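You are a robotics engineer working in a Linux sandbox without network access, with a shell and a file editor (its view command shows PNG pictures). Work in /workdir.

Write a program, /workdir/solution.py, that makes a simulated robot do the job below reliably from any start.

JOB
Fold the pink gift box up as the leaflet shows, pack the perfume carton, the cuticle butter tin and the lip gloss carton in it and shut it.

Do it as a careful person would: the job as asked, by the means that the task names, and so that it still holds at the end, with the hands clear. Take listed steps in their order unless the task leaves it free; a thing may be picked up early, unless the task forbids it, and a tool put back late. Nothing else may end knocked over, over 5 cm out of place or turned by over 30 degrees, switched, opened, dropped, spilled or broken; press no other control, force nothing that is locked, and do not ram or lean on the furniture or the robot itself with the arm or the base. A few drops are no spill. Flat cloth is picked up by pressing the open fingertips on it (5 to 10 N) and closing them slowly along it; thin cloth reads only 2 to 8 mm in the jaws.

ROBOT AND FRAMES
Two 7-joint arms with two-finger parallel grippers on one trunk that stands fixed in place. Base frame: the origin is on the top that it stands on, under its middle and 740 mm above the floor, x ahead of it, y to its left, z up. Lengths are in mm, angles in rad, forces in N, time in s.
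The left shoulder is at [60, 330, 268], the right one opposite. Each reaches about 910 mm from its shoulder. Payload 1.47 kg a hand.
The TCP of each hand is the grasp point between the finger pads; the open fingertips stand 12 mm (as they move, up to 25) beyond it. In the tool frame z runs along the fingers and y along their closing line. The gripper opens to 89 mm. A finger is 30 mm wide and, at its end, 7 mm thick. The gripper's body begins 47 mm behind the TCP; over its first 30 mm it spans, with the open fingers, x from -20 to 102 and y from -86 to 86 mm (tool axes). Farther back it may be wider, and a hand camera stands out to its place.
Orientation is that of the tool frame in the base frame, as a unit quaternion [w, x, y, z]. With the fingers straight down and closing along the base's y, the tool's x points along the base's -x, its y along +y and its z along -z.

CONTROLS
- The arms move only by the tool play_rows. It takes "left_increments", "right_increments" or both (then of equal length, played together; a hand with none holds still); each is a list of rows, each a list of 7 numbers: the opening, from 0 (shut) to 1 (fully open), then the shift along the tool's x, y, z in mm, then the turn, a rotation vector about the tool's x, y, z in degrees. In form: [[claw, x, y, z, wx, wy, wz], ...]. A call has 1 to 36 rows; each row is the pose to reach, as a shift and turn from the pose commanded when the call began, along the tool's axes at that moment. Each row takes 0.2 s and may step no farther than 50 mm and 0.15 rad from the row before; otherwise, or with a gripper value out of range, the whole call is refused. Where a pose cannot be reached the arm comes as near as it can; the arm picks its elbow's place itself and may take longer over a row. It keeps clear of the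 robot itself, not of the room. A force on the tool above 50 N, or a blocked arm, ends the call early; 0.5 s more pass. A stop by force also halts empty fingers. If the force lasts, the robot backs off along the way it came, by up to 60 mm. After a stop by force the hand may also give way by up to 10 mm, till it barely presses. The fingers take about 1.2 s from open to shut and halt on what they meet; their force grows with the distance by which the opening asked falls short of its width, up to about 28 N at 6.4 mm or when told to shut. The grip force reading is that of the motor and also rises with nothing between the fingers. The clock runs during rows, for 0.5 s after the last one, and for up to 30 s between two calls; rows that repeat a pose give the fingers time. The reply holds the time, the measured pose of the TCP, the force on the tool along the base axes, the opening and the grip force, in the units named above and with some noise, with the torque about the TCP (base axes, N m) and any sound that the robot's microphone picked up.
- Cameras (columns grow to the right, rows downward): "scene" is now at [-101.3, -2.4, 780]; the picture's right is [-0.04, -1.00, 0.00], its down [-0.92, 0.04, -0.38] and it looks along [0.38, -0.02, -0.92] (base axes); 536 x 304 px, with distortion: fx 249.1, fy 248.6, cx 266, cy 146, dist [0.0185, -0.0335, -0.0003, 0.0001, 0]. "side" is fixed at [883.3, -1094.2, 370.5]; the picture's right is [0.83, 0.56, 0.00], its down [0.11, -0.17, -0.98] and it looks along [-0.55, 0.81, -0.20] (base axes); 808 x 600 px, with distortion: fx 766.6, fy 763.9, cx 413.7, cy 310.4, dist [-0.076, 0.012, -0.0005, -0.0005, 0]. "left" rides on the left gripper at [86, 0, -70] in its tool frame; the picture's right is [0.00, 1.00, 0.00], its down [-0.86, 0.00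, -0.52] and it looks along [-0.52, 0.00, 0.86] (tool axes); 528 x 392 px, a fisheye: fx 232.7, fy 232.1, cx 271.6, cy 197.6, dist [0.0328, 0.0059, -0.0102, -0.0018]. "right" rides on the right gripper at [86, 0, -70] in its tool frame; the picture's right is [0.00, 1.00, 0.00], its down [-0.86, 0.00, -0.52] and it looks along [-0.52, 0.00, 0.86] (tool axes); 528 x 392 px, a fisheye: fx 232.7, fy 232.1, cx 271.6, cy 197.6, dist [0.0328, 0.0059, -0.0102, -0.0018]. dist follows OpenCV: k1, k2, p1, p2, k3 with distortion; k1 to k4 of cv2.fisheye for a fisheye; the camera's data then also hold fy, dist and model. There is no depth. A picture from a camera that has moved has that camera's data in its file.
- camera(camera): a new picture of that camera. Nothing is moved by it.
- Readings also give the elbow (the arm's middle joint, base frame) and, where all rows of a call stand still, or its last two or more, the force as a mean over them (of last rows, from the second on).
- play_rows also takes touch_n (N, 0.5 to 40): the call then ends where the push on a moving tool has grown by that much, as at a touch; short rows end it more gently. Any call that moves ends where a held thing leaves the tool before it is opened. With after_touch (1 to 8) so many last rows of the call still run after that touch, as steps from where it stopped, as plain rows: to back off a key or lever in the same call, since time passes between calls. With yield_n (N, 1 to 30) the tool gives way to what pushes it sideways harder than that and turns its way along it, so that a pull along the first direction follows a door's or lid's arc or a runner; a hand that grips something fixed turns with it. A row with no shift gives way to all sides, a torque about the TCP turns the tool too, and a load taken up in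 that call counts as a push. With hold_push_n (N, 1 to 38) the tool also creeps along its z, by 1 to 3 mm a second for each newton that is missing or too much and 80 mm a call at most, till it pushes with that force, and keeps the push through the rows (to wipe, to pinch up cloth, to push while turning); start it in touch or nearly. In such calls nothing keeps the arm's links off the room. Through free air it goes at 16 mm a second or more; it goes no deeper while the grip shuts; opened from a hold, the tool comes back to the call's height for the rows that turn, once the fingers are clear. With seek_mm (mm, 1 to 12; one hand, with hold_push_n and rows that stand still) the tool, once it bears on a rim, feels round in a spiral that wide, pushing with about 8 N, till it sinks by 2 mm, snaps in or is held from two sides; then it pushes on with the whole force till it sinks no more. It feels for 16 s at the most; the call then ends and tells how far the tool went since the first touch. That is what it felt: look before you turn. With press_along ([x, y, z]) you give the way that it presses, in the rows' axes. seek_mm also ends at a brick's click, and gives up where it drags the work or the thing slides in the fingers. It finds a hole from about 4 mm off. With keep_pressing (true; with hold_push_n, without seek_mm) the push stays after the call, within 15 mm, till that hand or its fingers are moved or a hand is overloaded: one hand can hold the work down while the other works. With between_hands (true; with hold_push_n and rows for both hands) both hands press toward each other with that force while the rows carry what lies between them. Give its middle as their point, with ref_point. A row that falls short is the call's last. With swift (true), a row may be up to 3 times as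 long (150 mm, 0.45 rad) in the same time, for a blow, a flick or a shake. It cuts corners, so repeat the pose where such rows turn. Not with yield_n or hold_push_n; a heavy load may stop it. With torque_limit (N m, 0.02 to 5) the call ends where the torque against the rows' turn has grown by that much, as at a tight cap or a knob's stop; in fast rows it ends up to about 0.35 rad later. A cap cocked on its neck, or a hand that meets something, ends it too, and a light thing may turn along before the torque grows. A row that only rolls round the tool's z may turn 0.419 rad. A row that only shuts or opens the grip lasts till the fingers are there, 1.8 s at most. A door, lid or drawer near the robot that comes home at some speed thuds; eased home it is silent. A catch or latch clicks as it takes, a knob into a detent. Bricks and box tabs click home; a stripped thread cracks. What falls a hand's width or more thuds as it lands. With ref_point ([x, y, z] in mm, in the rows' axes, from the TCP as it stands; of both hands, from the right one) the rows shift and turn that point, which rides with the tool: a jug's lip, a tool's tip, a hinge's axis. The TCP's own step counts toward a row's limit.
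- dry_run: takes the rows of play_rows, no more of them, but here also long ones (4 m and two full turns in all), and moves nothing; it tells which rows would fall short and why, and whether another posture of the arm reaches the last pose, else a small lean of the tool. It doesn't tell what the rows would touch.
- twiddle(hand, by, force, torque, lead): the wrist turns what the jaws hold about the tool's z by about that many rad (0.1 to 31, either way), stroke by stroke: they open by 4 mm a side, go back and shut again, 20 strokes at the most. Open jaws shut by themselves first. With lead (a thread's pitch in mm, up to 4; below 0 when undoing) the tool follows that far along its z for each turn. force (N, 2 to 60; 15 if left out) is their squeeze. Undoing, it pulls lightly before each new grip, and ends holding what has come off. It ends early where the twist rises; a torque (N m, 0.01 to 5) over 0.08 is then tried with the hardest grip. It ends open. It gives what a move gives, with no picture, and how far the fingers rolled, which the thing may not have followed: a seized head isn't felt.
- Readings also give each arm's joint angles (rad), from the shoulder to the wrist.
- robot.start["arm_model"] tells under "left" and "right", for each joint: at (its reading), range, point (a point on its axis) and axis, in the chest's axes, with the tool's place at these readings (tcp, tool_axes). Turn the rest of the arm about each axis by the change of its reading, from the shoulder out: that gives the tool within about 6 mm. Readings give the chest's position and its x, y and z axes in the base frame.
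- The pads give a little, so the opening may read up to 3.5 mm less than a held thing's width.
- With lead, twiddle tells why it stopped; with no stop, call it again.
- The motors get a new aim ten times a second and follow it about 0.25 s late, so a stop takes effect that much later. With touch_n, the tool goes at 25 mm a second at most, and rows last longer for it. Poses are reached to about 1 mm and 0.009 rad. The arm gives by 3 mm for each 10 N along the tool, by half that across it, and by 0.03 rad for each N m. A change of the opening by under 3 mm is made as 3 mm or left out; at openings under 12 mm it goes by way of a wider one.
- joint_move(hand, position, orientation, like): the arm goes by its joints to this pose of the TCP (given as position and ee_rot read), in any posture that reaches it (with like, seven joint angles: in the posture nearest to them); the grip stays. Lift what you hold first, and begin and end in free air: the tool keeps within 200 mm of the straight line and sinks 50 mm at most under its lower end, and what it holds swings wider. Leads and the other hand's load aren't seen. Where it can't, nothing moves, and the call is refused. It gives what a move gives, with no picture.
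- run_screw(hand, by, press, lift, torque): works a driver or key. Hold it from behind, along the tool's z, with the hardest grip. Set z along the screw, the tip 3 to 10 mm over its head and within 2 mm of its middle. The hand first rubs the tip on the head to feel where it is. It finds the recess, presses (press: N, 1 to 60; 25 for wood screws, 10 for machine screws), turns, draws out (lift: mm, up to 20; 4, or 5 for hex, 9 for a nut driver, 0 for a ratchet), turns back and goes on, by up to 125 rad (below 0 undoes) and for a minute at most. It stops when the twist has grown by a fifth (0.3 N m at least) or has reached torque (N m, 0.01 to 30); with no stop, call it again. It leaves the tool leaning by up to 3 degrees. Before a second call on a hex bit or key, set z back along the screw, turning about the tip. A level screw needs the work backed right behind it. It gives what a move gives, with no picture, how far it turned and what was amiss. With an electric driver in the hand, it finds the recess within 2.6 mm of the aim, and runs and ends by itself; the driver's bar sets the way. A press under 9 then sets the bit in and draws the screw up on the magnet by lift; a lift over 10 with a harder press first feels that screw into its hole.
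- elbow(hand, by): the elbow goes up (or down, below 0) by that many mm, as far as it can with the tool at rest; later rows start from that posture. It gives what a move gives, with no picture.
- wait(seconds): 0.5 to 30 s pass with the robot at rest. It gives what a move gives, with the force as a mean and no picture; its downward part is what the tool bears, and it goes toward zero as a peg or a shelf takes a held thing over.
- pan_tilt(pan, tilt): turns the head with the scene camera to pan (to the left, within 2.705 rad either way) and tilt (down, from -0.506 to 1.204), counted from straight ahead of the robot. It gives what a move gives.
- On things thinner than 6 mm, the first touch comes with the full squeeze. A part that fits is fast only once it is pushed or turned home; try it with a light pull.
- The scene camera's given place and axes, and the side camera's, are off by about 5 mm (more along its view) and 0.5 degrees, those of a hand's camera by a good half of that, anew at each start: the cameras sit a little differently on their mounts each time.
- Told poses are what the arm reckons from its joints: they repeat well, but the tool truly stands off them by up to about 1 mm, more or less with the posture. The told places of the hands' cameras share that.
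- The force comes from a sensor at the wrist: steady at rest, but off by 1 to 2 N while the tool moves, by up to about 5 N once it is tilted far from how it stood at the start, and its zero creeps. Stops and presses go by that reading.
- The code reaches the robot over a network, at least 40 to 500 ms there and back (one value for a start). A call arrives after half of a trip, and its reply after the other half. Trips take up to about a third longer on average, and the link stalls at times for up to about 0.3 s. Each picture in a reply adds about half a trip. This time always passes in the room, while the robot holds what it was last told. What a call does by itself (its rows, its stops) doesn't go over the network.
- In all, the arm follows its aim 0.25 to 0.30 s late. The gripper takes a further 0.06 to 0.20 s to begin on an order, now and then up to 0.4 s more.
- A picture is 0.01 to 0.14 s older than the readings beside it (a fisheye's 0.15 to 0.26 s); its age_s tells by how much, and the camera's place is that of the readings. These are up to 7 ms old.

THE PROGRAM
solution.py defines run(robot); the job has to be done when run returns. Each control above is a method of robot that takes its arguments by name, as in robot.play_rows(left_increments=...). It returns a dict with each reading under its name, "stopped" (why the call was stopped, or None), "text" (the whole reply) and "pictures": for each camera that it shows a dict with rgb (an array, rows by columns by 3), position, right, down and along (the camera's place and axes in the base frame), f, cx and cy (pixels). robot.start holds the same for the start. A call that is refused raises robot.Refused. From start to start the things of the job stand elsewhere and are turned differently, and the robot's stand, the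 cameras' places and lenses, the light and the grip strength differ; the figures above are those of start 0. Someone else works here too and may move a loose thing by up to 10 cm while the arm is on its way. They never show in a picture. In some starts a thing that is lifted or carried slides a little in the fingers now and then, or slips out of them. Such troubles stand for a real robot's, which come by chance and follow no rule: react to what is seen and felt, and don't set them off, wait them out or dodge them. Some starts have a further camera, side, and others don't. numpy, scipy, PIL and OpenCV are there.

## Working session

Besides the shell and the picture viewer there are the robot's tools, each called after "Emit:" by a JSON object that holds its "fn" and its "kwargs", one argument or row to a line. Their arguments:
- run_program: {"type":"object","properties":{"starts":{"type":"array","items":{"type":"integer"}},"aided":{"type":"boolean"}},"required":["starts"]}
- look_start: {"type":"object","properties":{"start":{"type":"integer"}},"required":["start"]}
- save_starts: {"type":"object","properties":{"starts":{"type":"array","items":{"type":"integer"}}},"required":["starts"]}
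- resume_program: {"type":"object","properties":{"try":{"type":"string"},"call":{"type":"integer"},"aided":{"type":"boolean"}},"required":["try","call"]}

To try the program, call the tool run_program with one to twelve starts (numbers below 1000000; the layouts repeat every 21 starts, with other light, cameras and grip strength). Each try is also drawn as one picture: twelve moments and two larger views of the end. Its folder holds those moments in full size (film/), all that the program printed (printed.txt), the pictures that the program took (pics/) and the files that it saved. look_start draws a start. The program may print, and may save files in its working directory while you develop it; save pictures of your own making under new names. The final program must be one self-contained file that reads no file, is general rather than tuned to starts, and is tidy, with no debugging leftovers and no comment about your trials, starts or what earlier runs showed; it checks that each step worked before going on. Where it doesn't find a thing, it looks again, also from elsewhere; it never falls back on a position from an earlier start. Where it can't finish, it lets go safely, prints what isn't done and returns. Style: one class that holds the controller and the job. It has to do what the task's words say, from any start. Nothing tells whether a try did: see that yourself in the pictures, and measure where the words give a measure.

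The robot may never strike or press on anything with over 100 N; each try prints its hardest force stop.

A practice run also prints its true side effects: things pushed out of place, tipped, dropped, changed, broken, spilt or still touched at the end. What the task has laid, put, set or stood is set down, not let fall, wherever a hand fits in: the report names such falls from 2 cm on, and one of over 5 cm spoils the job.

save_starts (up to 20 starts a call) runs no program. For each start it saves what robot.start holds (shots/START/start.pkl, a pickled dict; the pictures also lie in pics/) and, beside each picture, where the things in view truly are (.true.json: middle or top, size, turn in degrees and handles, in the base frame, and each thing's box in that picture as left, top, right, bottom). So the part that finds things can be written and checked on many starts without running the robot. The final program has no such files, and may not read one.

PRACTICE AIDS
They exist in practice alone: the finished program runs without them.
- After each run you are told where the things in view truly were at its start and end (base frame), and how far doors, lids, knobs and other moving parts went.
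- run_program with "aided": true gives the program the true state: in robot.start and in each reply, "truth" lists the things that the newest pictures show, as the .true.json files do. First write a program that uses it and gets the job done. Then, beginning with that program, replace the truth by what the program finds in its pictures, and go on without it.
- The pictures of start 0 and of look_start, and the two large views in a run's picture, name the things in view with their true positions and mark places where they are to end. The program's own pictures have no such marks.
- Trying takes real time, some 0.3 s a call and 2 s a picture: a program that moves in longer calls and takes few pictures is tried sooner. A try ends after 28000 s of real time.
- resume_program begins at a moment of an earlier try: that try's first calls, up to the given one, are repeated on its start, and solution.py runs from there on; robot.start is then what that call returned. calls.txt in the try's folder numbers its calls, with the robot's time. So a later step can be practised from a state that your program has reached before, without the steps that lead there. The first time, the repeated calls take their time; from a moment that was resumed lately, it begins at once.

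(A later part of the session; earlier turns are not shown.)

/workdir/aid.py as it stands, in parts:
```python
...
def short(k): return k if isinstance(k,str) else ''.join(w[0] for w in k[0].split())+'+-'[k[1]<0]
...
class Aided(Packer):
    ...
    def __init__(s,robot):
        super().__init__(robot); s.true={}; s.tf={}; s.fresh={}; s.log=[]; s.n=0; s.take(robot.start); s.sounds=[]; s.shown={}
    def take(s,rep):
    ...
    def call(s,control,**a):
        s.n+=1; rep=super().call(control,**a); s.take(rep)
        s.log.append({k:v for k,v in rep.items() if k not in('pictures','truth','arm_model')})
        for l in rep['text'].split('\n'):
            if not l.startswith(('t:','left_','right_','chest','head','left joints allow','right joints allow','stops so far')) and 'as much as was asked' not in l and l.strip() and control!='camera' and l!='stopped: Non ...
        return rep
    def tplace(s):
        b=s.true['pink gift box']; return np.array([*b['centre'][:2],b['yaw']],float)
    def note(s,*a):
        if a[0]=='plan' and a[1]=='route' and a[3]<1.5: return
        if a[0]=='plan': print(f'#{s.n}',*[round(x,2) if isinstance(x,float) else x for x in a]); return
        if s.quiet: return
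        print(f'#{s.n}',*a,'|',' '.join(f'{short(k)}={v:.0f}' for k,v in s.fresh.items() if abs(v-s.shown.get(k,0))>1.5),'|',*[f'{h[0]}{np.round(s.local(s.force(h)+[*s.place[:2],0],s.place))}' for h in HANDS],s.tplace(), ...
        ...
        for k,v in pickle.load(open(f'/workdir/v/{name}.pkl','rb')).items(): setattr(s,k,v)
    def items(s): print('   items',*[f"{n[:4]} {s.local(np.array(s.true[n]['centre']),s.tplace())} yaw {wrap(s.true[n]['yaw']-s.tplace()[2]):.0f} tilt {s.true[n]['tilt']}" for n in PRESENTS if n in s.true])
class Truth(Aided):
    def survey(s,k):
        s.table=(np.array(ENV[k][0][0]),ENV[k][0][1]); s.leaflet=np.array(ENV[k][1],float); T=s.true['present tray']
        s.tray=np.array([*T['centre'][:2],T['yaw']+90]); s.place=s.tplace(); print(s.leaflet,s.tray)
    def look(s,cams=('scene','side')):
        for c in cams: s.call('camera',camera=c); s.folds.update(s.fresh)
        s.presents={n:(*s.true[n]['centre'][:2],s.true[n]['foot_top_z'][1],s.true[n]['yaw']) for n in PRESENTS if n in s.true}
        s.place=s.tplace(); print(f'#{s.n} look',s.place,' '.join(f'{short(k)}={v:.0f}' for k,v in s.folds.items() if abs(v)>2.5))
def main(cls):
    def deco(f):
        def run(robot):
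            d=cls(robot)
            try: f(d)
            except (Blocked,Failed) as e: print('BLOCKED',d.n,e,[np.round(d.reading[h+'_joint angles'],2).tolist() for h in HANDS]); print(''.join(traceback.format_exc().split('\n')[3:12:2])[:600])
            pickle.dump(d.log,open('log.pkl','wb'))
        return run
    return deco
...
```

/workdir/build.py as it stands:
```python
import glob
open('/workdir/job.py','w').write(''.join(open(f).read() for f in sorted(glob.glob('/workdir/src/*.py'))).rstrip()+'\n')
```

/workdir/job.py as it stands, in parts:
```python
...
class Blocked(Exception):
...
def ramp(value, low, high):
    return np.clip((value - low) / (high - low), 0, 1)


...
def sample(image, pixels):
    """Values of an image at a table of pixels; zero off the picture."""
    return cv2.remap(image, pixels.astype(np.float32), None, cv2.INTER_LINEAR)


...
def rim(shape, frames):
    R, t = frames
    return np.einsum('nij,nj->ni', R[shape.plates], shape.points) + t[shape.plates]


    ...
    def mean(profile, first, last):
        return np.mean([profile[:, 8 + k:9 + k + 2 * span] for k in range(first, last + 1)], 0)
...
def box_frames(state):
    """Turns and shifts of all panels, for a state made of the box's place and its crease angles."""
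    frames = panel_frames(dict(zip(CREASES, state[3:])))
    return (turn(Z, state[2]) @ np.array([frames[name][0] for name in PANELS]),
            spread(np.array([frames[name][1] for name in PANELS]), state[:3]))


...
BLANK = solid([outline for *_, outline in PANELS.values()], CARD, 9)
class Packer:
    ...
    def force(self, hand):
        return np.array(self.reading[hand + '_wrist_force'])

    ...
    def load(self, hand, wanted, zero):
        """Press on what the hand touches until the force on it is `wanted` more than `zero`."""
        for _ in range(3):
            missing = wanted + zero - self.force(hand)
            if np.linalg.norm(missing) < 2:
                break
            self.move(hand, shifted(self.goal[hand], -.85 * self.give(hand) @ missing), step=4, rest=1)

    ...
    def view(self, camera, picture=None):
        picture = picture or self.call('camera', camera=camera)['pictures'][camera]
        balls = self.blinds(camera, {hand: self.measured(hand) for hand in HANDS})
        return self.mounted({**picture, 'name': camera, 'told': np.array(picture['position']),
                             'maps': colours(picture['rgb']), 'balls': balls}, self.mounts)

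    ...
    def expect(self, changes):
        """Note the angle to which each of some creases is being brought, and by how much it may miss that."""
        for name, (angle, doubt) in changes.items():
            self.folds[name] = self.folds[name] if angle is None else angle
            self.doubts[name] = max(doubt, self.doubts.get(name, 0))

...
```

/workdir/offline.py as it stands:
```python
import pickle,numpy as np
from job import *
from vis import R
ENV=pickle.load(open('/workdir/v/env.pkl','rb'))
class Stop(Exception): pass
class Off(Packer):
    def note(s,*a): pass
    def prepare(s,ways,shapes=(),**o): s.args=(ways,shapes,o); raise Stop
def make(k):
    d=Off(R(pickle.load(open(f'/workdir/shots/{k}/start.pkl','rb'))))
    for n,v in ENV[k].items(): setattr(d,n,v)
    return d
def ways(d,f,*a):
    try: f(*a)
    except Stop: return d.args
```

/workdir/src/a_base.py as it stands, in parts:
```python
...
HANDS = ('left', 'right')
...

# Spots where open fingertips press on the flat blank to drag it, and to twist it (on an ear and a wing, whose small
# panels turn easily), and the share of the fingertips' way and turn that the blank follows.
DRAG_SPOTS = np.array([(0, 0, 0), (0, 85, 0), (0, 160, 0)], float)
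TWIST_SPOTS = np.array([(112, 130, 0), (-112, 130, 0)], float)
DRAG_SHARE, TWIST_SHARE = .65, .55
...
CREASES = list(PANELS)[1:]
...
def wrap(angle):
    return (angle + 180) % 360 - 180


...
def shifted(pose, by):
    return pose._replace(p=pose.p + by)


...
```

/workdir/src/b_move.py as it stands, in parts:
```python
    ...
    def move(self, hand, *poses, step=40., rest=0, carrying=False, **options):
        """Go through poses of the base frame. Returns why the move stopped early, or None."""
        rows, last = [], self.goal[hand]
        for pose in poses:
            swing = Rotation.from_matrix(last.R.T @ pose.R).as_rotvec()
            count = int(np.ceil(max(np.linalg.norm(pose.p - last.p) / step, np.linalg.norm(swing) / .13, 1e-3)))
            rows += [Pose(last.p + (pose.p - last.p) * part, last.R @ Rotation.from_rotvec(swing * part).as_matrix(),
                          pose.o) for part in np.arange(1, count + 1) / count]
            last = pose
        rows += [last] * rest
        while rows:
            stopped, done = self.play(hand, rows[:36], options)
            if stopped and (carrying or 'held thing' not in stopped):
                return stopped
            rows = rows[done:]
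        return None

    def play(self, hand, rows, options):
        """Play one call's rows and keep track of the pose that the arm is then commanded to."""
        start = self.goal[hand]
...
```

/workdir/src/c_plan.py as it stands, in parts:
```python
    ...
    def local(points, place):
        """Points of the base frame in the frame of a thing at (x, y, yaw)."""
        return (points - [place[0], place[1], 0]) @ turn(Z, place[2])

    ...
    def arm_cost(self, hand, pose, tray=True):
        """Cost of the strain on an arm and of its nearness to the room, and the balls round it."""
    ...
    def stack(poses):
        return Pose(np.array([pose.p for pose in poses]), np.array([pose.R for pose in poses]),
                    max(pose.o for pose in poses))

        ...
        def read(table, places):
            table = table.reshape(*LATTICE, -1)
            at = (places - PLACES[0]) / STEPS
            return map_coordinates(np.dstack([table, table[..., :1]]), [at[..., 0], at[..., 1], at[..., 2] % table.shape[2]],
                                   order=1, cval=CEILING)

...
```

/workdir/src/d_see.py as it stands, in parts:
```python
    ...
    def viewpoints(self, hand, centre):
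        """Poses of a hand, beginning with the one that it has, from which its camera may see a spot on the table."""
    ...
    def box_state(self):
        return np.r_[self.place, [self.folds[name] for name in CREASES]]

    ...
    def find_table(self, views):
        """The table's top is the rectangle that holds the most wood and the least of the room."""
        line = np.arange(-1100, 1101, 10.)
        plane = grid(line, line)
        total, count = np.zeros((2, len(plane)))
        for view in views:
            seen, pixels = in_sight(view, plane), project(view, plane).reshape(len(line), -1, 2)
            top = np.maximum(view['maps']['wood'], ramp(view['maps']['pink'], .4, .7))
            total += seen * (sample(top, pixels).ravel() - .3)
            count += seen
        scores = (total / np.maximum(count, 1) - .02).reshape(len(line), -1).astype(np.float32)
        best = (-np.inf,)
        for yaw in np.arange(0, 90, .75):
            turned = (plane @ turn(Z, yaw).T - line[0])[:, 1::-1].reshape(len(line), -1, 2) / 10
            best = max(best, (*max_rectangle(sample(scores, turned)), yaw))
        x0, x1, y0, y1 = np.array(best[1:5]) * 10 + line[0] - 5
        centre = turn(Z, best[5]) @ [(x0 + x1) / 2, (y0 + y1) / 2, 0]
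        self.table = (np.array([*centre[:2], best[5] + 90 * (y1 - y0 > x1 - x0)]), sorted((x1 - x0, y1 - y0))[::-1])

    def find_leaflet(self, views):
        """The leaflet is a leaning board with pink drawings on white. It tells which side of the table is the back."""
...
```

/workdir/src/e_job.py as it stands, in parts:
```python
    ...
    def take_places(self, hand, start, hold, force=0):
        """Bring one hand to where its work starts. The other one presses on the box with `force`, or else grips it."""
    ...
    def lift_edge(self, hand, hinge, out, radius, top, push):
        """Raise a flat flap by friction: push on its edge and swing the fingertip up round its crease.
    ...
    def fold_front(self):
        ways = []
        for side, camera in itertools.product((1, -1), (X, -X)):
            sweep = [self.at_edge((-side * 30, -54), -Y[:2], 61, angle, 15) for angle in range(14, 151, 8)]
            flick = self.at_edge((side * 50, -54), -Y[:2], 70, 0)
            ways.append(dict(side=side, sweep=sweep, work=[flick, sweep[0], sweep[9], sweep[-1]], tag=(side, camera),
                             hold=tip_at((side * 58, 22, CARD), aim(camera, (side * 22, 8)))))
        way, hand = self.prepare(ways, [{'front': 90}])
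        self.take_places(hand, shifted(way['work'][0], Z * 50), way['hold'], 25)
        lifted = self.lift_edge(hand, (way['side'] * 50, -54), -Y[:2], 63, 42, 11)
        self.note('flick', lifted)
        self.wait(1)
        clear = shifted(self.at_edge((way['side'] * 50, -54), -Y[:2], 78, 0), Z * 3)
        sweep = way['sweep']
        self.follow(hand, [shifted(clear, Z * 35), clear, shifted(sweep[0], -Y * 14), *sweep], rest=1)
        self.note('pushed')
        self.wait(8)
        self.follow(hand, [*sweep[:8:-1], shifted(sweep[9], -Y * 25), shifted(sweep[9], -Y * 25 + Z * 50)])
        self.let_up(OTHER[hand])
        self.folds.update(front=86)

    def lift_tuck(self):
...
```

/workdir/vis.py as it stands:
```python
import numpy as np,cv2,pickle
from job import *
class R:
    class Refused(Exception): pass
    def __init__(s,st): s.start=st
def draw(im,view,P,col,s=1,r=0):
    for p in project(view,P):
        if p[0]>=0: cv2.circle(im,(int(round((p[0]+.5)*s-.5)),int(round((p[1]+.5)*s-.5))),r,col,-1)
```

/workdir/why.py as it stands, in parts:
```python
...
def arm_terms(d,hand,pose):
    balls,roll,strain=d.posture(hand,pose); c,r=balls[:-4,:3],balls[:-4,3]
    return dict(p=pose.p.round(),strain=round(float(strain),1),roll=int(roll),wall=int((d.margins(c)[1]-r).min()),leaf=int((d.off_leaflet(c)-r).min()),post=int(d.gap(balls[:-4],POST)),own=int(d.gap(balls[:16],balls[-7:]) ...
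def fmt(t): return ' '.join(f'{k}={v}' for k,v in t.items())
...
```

View /workdir/v/a.png

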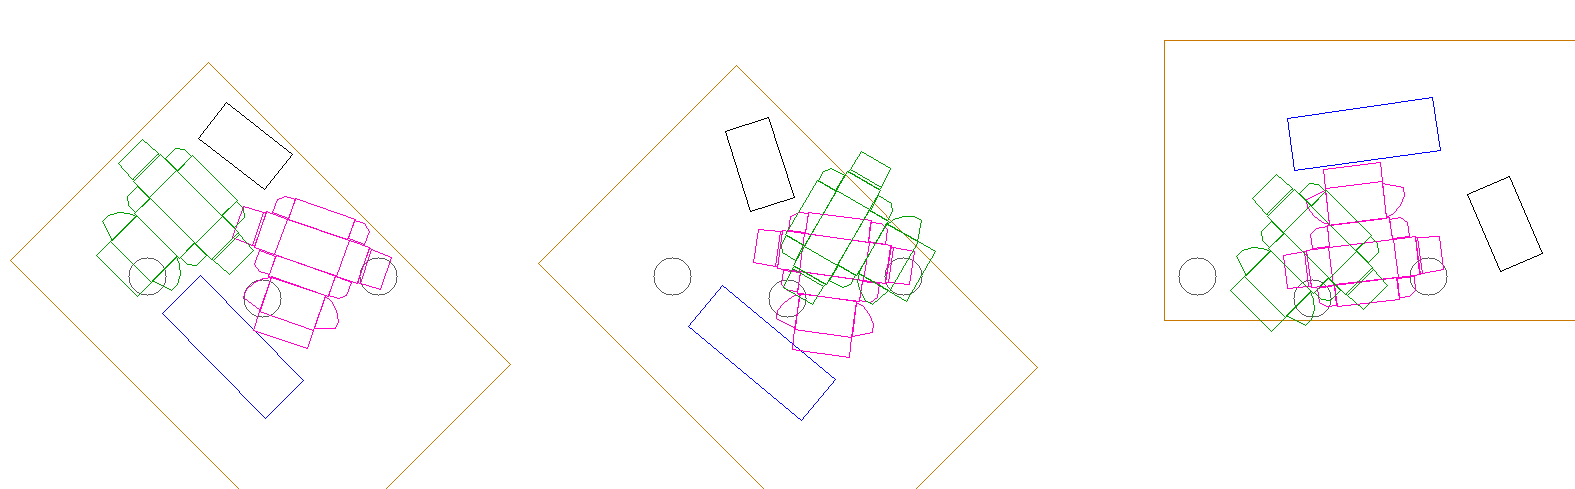

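```bash
cd /workdir; python - <<'E'
s=open('src/a_base.py').read()
s=s.replace("TWIST_SPOTS = np.array([(112, 130, 0), (-112, 130, 0)], float)","TWIST_SPOTS = np.array([(u, v, 0) for u in (114, -114) for v in (130, 42, -42)], float)")
s=s.replace("""to twist it (on an ear and a wing, whose small
# panels turn easily), and the share""","""to twist it (on small panels, which turn
# easily), and the share""")
open('src/a_base.py','w').write(s)
s=open('aid.py').read()
i=s.index("    def note("); j=s.index("    def items(")
s=s[:i]+'''    def tstate(s): return np.r_[s.tplace(),[s.tf.get(n,0) for n in CREASES]]
    def err(s,x,names=None):
        e=x-s.tstate(); b=s.local(np.r_[x[:2],0],s.tplace())
        return f'err u{b[0]:+.1f} v{b[1]:+.1f} y{wrap(e[2]):+.1f} '+' '.join(f'{short(n)}={t:.0f}{d:+.0f}' for k,(n,t,d) in enumerate(zip(CREASES,s.tstate()[3:],e[3:])) if abs(d)>2.5 or (names is not None and names[k]))
    def note(s,*a):
        if a[0]=='plan' and a[1]=='route' and a[3]<1.5: return
        if a[0]=='plan':
            if a[1]!='slide': s.say(*[round(x,1) if isinstance(x,float) else x for x in a[1:]],loud=a[1]=='route' or isinstance(a[1],float) and a[1]>2)
        elif a[0]=='survey': s.say('survey',np.array(a[1]).round(2).tolist(),s.table[0],np.array(s.table[1]),s.leaflet,s.tray,s.place)
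        elif a[0]=='view': s.say(' view',a[1],'%.2f'%a[2].share,a[2].count,s.err(a[2].state),loud=False)
        elif a[0]=='confirm': s.say(' confirm',a[1],'%.2f'%a[2].share,a[2].count,s.err(a[2].state),loud=a[2].share<.5)
        elif a[0]=='looked':
            _,views,exp,doubt,fit=a; s.say('look',len(views),'%.2f'%fit.share,s.tplace(),s.err(fit.state,doubt[3:]>4))
            pickle.dump(dict(views=[{k:v for k,v in w.items() if k!='maps'} for w in views],expected=exp,doubt=doubt,truth=s.tstate(),mounts=s.mounts,mount_doubt=s.mount_doubt,n=s.n,table=s.table),open(f'look{s.n:04d}.pkl','wb'))
        else: s.say(*a,'|',' '.join(f'{short(k)}={v:.0f}' for k,v in s.fresh.items() if abs(v-s.shown.get(k,0))>1.5),'|',*[f'{h[0]}{np.round(s.local(s.force(h)+[*s.place[:2],0],s.place))}' for h in HANDS],s.tplace(),loud=False); s.shown.update(s.fresh)
    def say(s,*a,loud=True):
        print(f'#{s.n}',*a,file=s.full,flush=True)
        if loud or not s.quiet: print(f'#{s.n}',*a)
    KEEP=('place','folds','table','leaflet','tray','goal','true','tf','n','mounts','mount_doubt','lenses','doubts','presents','packing_sides','packed','busy')
    def save(s,name): pickle.dump({k:getattr(s,k) for k in s.KEEP if hasattr(s,k)},open(name if '/' in name else f'/workdir/v/{name}.pkl','wb'))
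    def restore(s,name):
        for k,v in pickle.load(open(name if '/' in name else f'/workdir/v/{name}.pkl','rb')).items(): setattr(s,k,v)
'''+s[j:]
s=s.replace("        super().__init__(robot); s.true={}","        s.full=open('full.txt','w'); pics=robot.start.setdefault('pictures',{})\n        for h in HANDS:\n            if h not in pics: pics[h]=pickle.load(open('/workdir/shots/0/start.pkl','rb'))['pictures'][h]\n        super().__init__(robot); s.true={}")
s=s.replace("print('   !',s.n,l[:170])","s.say('  !',l[:150],loud='held thing' not in l)")
i=s.index("class Truth"); j=s.index("def main")
s=s[:i]+s[j:]
open('aid.py','w').write(s)
s=open('src/e_job.py').read()
s=s.replace("""        self.take_places(hand, shifted(way['work'][0], Z * 50), way['hold'], 25)
        lifted = self.lift_edge(hand, (way['side'] * 50""","""        self.take_places(hand, shifted(way['work'][0], Z * 50), way['hold'], 25)
        self.expect({'front': (86, 10), **{('front ear', side): (-8, 8) for side in (1, -1)}})
        lifted = self.lift_edge(hand, (way['side'] * 50""")
s=s.replace("        self.folds.update(front=86)\n","")
open('src/e_job.py','w').write(s)
E
python build.py; cat > solution.py <<'E'
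import sys; sys.path.insert(0,'/workdir')
from aid import *
@main(Aided)
def run(d):
    d.quiet=True
    d.survey(); print(d.mounts.reshape(-1,6),np.sqrt(np.diag(d.mount_doubt)).round(2).tolist()); d.save('./survey.pkl')
    d.fold_front(); d.look(); d.save('./front.pkl')
E
```

```text
(no output)
```

Emit:
{"fn": "run_program", "kwargs": {
  "starts": [2],
  "aided": true
}}

```text
start 2: the program ran to its end; ended at 93 s after 32 calls; force stops 0; side effects: none; picture: runs/061_start2/film.png
truly, at the start (base frame, mm): pink gift box middle [100.0, -158.0, 2.0], turned -94.0 degrees; perfume carton middle [186.0, -546.0, 13.0], turned -83.0 degrees; pink gift box inside top [104.0, -158.0, 3.0], turned -94.0 degrees; cuticle butter tin middle [107.0, -556.0, 13.0], turned -83.0 degrees; lip gloss carton middle [256.0, -538.0, 13.0], turned -83.0 degrees; gift box leaflet middle [492.0, -152.0, 133.0], turned -94.0 degrees; present tray middle [177.0, -548.0, 5.0], turned -83.0 degrees; pink gift box left lid wing middle [277.0, -65.0, 2.0], turned to 0.0 degrees (shut 90.0, open 0.0); pink gift box tuck flap middle [349.0, -175.0, 2.0], turned to -0.0 degrees (shut 90.0, open 0.0); pink gift box lid middle [269.0, -170.0, 2.0], turned to -0.0 degrees (shut 90.0, open 0.0); pink gift box left back ear middle [192.0, -50.0, 2.0], turned to 0.0 degrees (shut 90.0, open 0.0); pink gift box right inner wall middle [87.0, -352.0, 2.0], turned to 0.0 degrees (shut 90.0, open 0.0); pink gift box back wall middle [186.0, -164.0, 2.0], turned to -0.0 degrees (shut 90.0, open 0.0); pink gift box right wall top middle [89.0, -318.0, 2.0], turned to 0.0 degrees (shut 90.0, open 0.0); pink gift box right lid wing middle [262.0, -275.0, 2.0], turned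 to 0.0 degrees (shut 90.0, open 0.0); pink gift box right outer wall middle [92.0, -283.0, 2.0], turned to -0.0 degrees (shut 90.0, open 0.0)
truly, at the end (base frame, mm): pink gift box middle [71.0, -84.0, 2.0], turned -121.0 degrees; perfume carton middle [186.0, -546.0, 13.0], turned -83.0 degrees; pink gift box inside top [74.0, -86.0, 3.0], turned -121.0 degrees; cuticle butter tin middle [107.0, -556.0, 13.0], turned -83.0 degrees; lip gloss carton middle [256.0, -538.0, 13.0], turned -83.0 degrees; pink gift box left back ear middle [202.0, -31.0, 2.0], turned to -0.0 degrees (shut 90.0, open 0.0); pink gift box left lid wing middle [271.0, -83.0, 2.0], turned to 0.0 degrees (shut 90.0, open 0.0); pink gift box back wall middle [144.0, -128.0, 2.0], turned to -0.0 degrees (shut 90.0, open 0.0); pink gift box lid middle [216.0, -172.0, 2.0], turned to 0.0 degrees (shut 90.0, open 0.0); pink gift box left outer wall middle [136.0, 23.0, 2.0], turned to 0.0 degrees (shut 90.0, open 0.0); pink gift box left wall top middle [155.0, 53.0, 2.0], turned to -0.0 degrees (shut 90.0, open 0.0); pink gift box left inner wall middle [172.0, 82.0, 2.0], turned to -0.0 degrees (shut 90.0, open 0.0); pink gift box tuck flap middle [284.0, -214.0, 2.0], turned to 0.0 degrees (shut 90.0, open 0.0); pink gift box left front ear middle [59.0, 57.0, 2.0], turned to 0.1 degrees (shut 90.0, open 0.0); pink gift box right lid wing middle [161.0, -262.0, 2.0], turned to 0.0 degrees (shut 90.0, open 0.0); pink gift box right back ear middle [83.0, -225.0, 2.0], turned to 0.0 degrees (shut 90.0, open 0.0)
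truly, parts that move: pink gift box left lid wing turns from 90 (shut) to 0 (open) degrees: 0 at the start, 0 to 0 on the way, 0 at the end; pink gift box tuck flap turns from 90 (shut) to 0 (open) degrees: -0 at the start, -0 to -0 on the way, 0 at the end; pink gift box lid turns from 90 (shut) to 0 (open) degrees: -0 at the start, -0 to -0 on the way, 0 at the end; pink gift box left back ear turns from 90 (shut) to 0 (open) degrees: 0 at the start, 0 to 0 on the way, -0 at the end; pink gift box right inner wall turns from 90 (shut) to 0 (open) degrees: 0 at the start, 0 to 0 on the way, 0 at the end; pink gift box back wall turns from 90 (shut) to 0 (open) degrees: -0 at the start, -0 to -0 on the way, -0 at the end; pink gift box right wall top turns from 90 (shut) to 0 (open) degrees: 0 at the start, 0 to 0 on the way, 0 at the end; pink gift box right lid wing turns from 90 (shut) to 0 (open) degrees: 0 at the start, 0 to 0 on the way, 0 at the end
#10 survey [1.0099999904632568, 0.7099999785423279, 0.9300000071525574] [ 425. -305.  270.] [1500.  980.] [ 393.1 -141.7  266.3] [ 174.3 -542.6    7.3] [  97. -153.  264.]
#22 route right 14.1
#25 look 6 0.80 [ 100. -158.  -94.] err u-1.1 v-0.2 y+0.0 
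[[-1.1  1.1 -3.9 -0.2 -0.2  0.4]
 [ 1.2  3.3  2.2 -0.3 -0.2  0.2]
 [ 0.   0.   0.   0.   0.   0. ]] [0.72, 0.56, 0.41, 0.08, 0.11, 0.13, 1.92, 2.12, 2.25, 0.28, 0.22, 0.27, 6.0, 6.0, 6.0, 0.6, 0.6, 0.6]
#25 49.7 right [  99.9 -156.9  266. ] (-1, array([-1., -0., -0.]))
BLOCKED 32 row 1 steps farther than a row can; nothing moved [[0.05, 0.16, 1.07, 2.41, -0.23, 0.66, -1.44], [-0.99, -0.72, -0.23, 2.46, -0.16, 1.39, 0.18]]
```

```bash
cd /workdir; tail -12 runs/061_start2/full.txt | cut -c1-200; cat > t.py <<'E'
import sys,glob,json
from vis import *
from cam import load
d=Packer(R(pickle.load(open('shots/2/start.pkl','rb'))))
ims=[]
for f in sorted(glob.glob('runs/061_start2/pics/*scene.png'))[:6]:
    p=load(f); v=d.view('scene',p); m=v['maps']; a=p['rgb'][...,::-1].copy()
    b=np.dstack([m['wood'],m['wood'],np.maximum(m['wood'],ramp(m['pink'],.4,.7))])*255
    ims.append(cv2.resize(np.vstack([a,b.astype(np.uint8)]),None,fx=.5,fy=.5,interpolation=cv2.INTER_AREA))
cv2.imwrite('v/a.png',np.hstack(ims))
E
python t.py
```

```text
#10 survey [1.0099999904632568, 0.7099999785423279, 0.9300000071525574] [ 425. -305.  270.] [1500.  980.] [ 393.1 -141.7  266.3] [ 174.3 -542.6    7.3] [  97. -153.  264.]
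#13  view left 0.71 161 err u+2.7 v-2.6 y+0.3 
#16  view left 0.76 247 err u-0.7 v-0.2 y+0.3 
#17  view right 0.76 332 err u-0.9 v-0.5 y+0.0 
#20  view left 0.76 456 err u-1.3 v-0.4 y-0.1 
#22  view left 0.78 612 err u-1.2 v-0.2 y+0.0 
#22 route right 14.1
#25  view left 0.80 765 err u-1.1 v-0.2 y+0.0 
#25 look 6 0.80 [ 100. -158.  -94.] err u-1.1 v-0.2 y+0.0 
#25 49.7 right [  99.9 -156.9  266. ] (-1, array([-1., -0., -0.]))
#25 drag 0.3 left [-114.  130.    0.] [0. 0. 0.] -45
#31   ! stopped in row 3 (left hand): the held thing left the tool; the commanded pose is now the measured one
```

View /workdir/v/a.png

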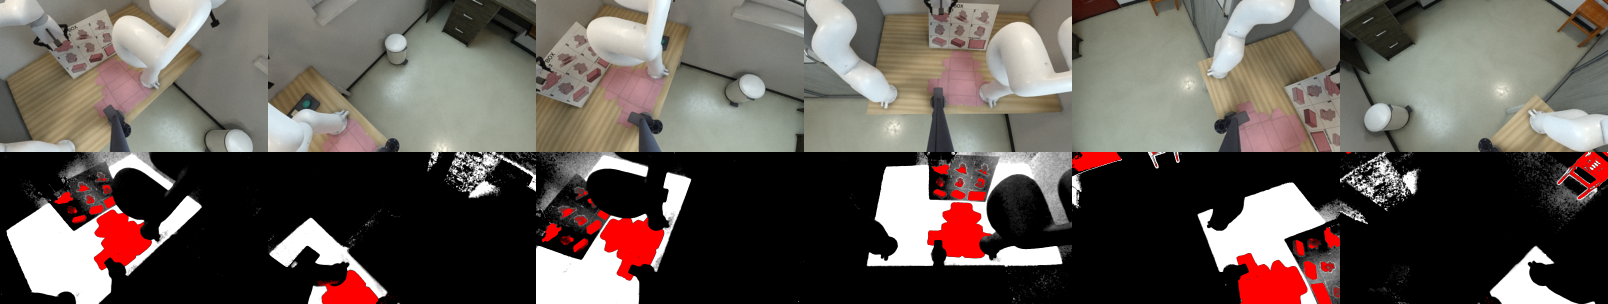

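```bash
cd /workdir; python - <<'E'
s=open('src/d_see.py').read()
s=s.replace("(sample(top, pixels).ravel() - .3)","(sample(top, pixels).ravel() - .5)").replace("np.maximum(count, 1) - .02)","np.maximum(count, 1) - .03)")
open('src/d_see.py','w').write(s)
s=open('src/b_move.py').read()
s=s.replace("""            rows = rows[done:]
        return None
""","""            rows = rows[done:]
            if stopped and rows:
                return self.move(hand, *rows, step=step, **options)
        return None
""")
open('src/b_move.py','w').write(s)
E
python build.py; cat > t.py <<'E'
import sys,glob,json
from why import *
from cam import load
np.set_printoptions(precision=0,suppress=True,linewidth=200)
d=make(2); views=[d.view('scene',load(f)) for f in sorted(glob.glob('runs/061_start2/pics/*scene.png'))[:6]]
d.find_table(views); print(d.table); d.find_leaflet(views); print(d.table,d.leaflet)
c=rim(BLANK,box_frames(d.box_state())).mean(0)
for h in HANDS:
    P=d.viewpoints(h,c); cost,b=d.arm_cost(h,d.stack(P)); print(h,np.sort(cost)[:60:6].round(1).tolist())
    for k in np.argsort(cost)[:40:8]: print(fmt(arm_terms(d,h,P[k])[0]))
E
python t.py; head -32 runs/061_start2/calls.txt | cut -c1-60 | tail -22
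```

```text
(array([ 340., -165.,   90.]), [np.float64(1220.0), np.float64(810.0)])
(array([ 340., -165.,   90.]), [np.float64(1220.0), np.float64(810.0)]) [ 468. -143.   96.]
left [0.2, 0.5, 0.7, 1.0, 1.4, 1.8, 2.3, 2.8, 3.3, 3.9]
p=[462. -16. 280.] strain=0.0 roll=-139 wall=29 leaf=92 post=200 own=322 col=315 tray=488 cost=0.2
p=[ 215. -161.  361.] strain=0.0 roll=72 wall=8 leaf=113 post=144 own=313 col=67 tray=405 cost=0.6
p=[ 330. -161.  355.] strain=0.5 roll=59 wall=17 leaf=64 post=159 own=293 col=179 tray=399 cost=0.9
p=[ 183. -180.  131.] strain=0.0 roll=-133 wall=6 leaf=80 post=109 own=328 col=22 tray=261 cost=1.4
p=[101. -85. 251.] strain=0.0 roll=74 wall=-2 leaf=110 post=89 own=279 col=64 tray=401 cost=1.9
right [0.0, 0.1, 0.1, 0.2, 0.4, 0.8, 1.4, 3.1, 4.3, 5.4]
p=[197.  84. 341.] strain=0.0 roll=-81 wall=79 leaf=115 post=175 own=264 col=109 tray=228 cost=0.0
p=[140. -15. 361.] strain=0.0 roll=-85 wall=35 leaf=155 post=127 own=214 col=177 tray=231 cost=0.1
p=[ 384. -244.  341.] strain=0.0 roll=57 wall=35 leaf=63 post=268 own=231 col=460 tray=212 cost=0.2
p=[ 329. -160.  356.] strain=0.0 roll=-28 wall=17 leaf=65 post=272 own=229 col=389 tray=213 cost=0.4
p=[ 82. -27. 208.] strain=0.0 roll=126 wall=13 leaf=152 post=26 own=174 col=183 tray=241 cost=0.9
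10 12.9 s camera
11 18.2 s pan_tilt
12 26.8 s play_rows
13 27.1 s camera
14 36.0 s play_rows
15 37.2 s play_rows
16 37.5 s camera
17 38.8 s camera
18 45.7 s play_rows
19 46.9 s play_rows
20 47.2 s camera
21 52.1 s play_rows
22 52.4 s camera
23 59.7 s play_rows
24 65.5 s play_rows
25 65.8 s camera
26 82.2 s play_rows
27 83.6 s play_rows
28 86.1 s play_rows
29 87.8 s play_rows
30 91.0 s play_rows
31 92.3 s play_rows
```

```bash
cd /workdir && ls && wc -l src/*.py
```

```text
__pycache__
aid.py
build.py
cam.py
clash.py
dev.py
fitk.py
job.py
kin.py
lay.py
mont.py
offline.py
ops.py
pics
runs
shots
solution.py
src
start0
t.py
topv.py
v
vis.py
why.py
  206 src/a_base.py
  190 src/a_bb_vision.py
   18 src/a_c_class.py
  131 src/b_move.py
  265 src/c_plan.py
  261 src/d_see.py
  429 src/e_job.py
 1500 total
```

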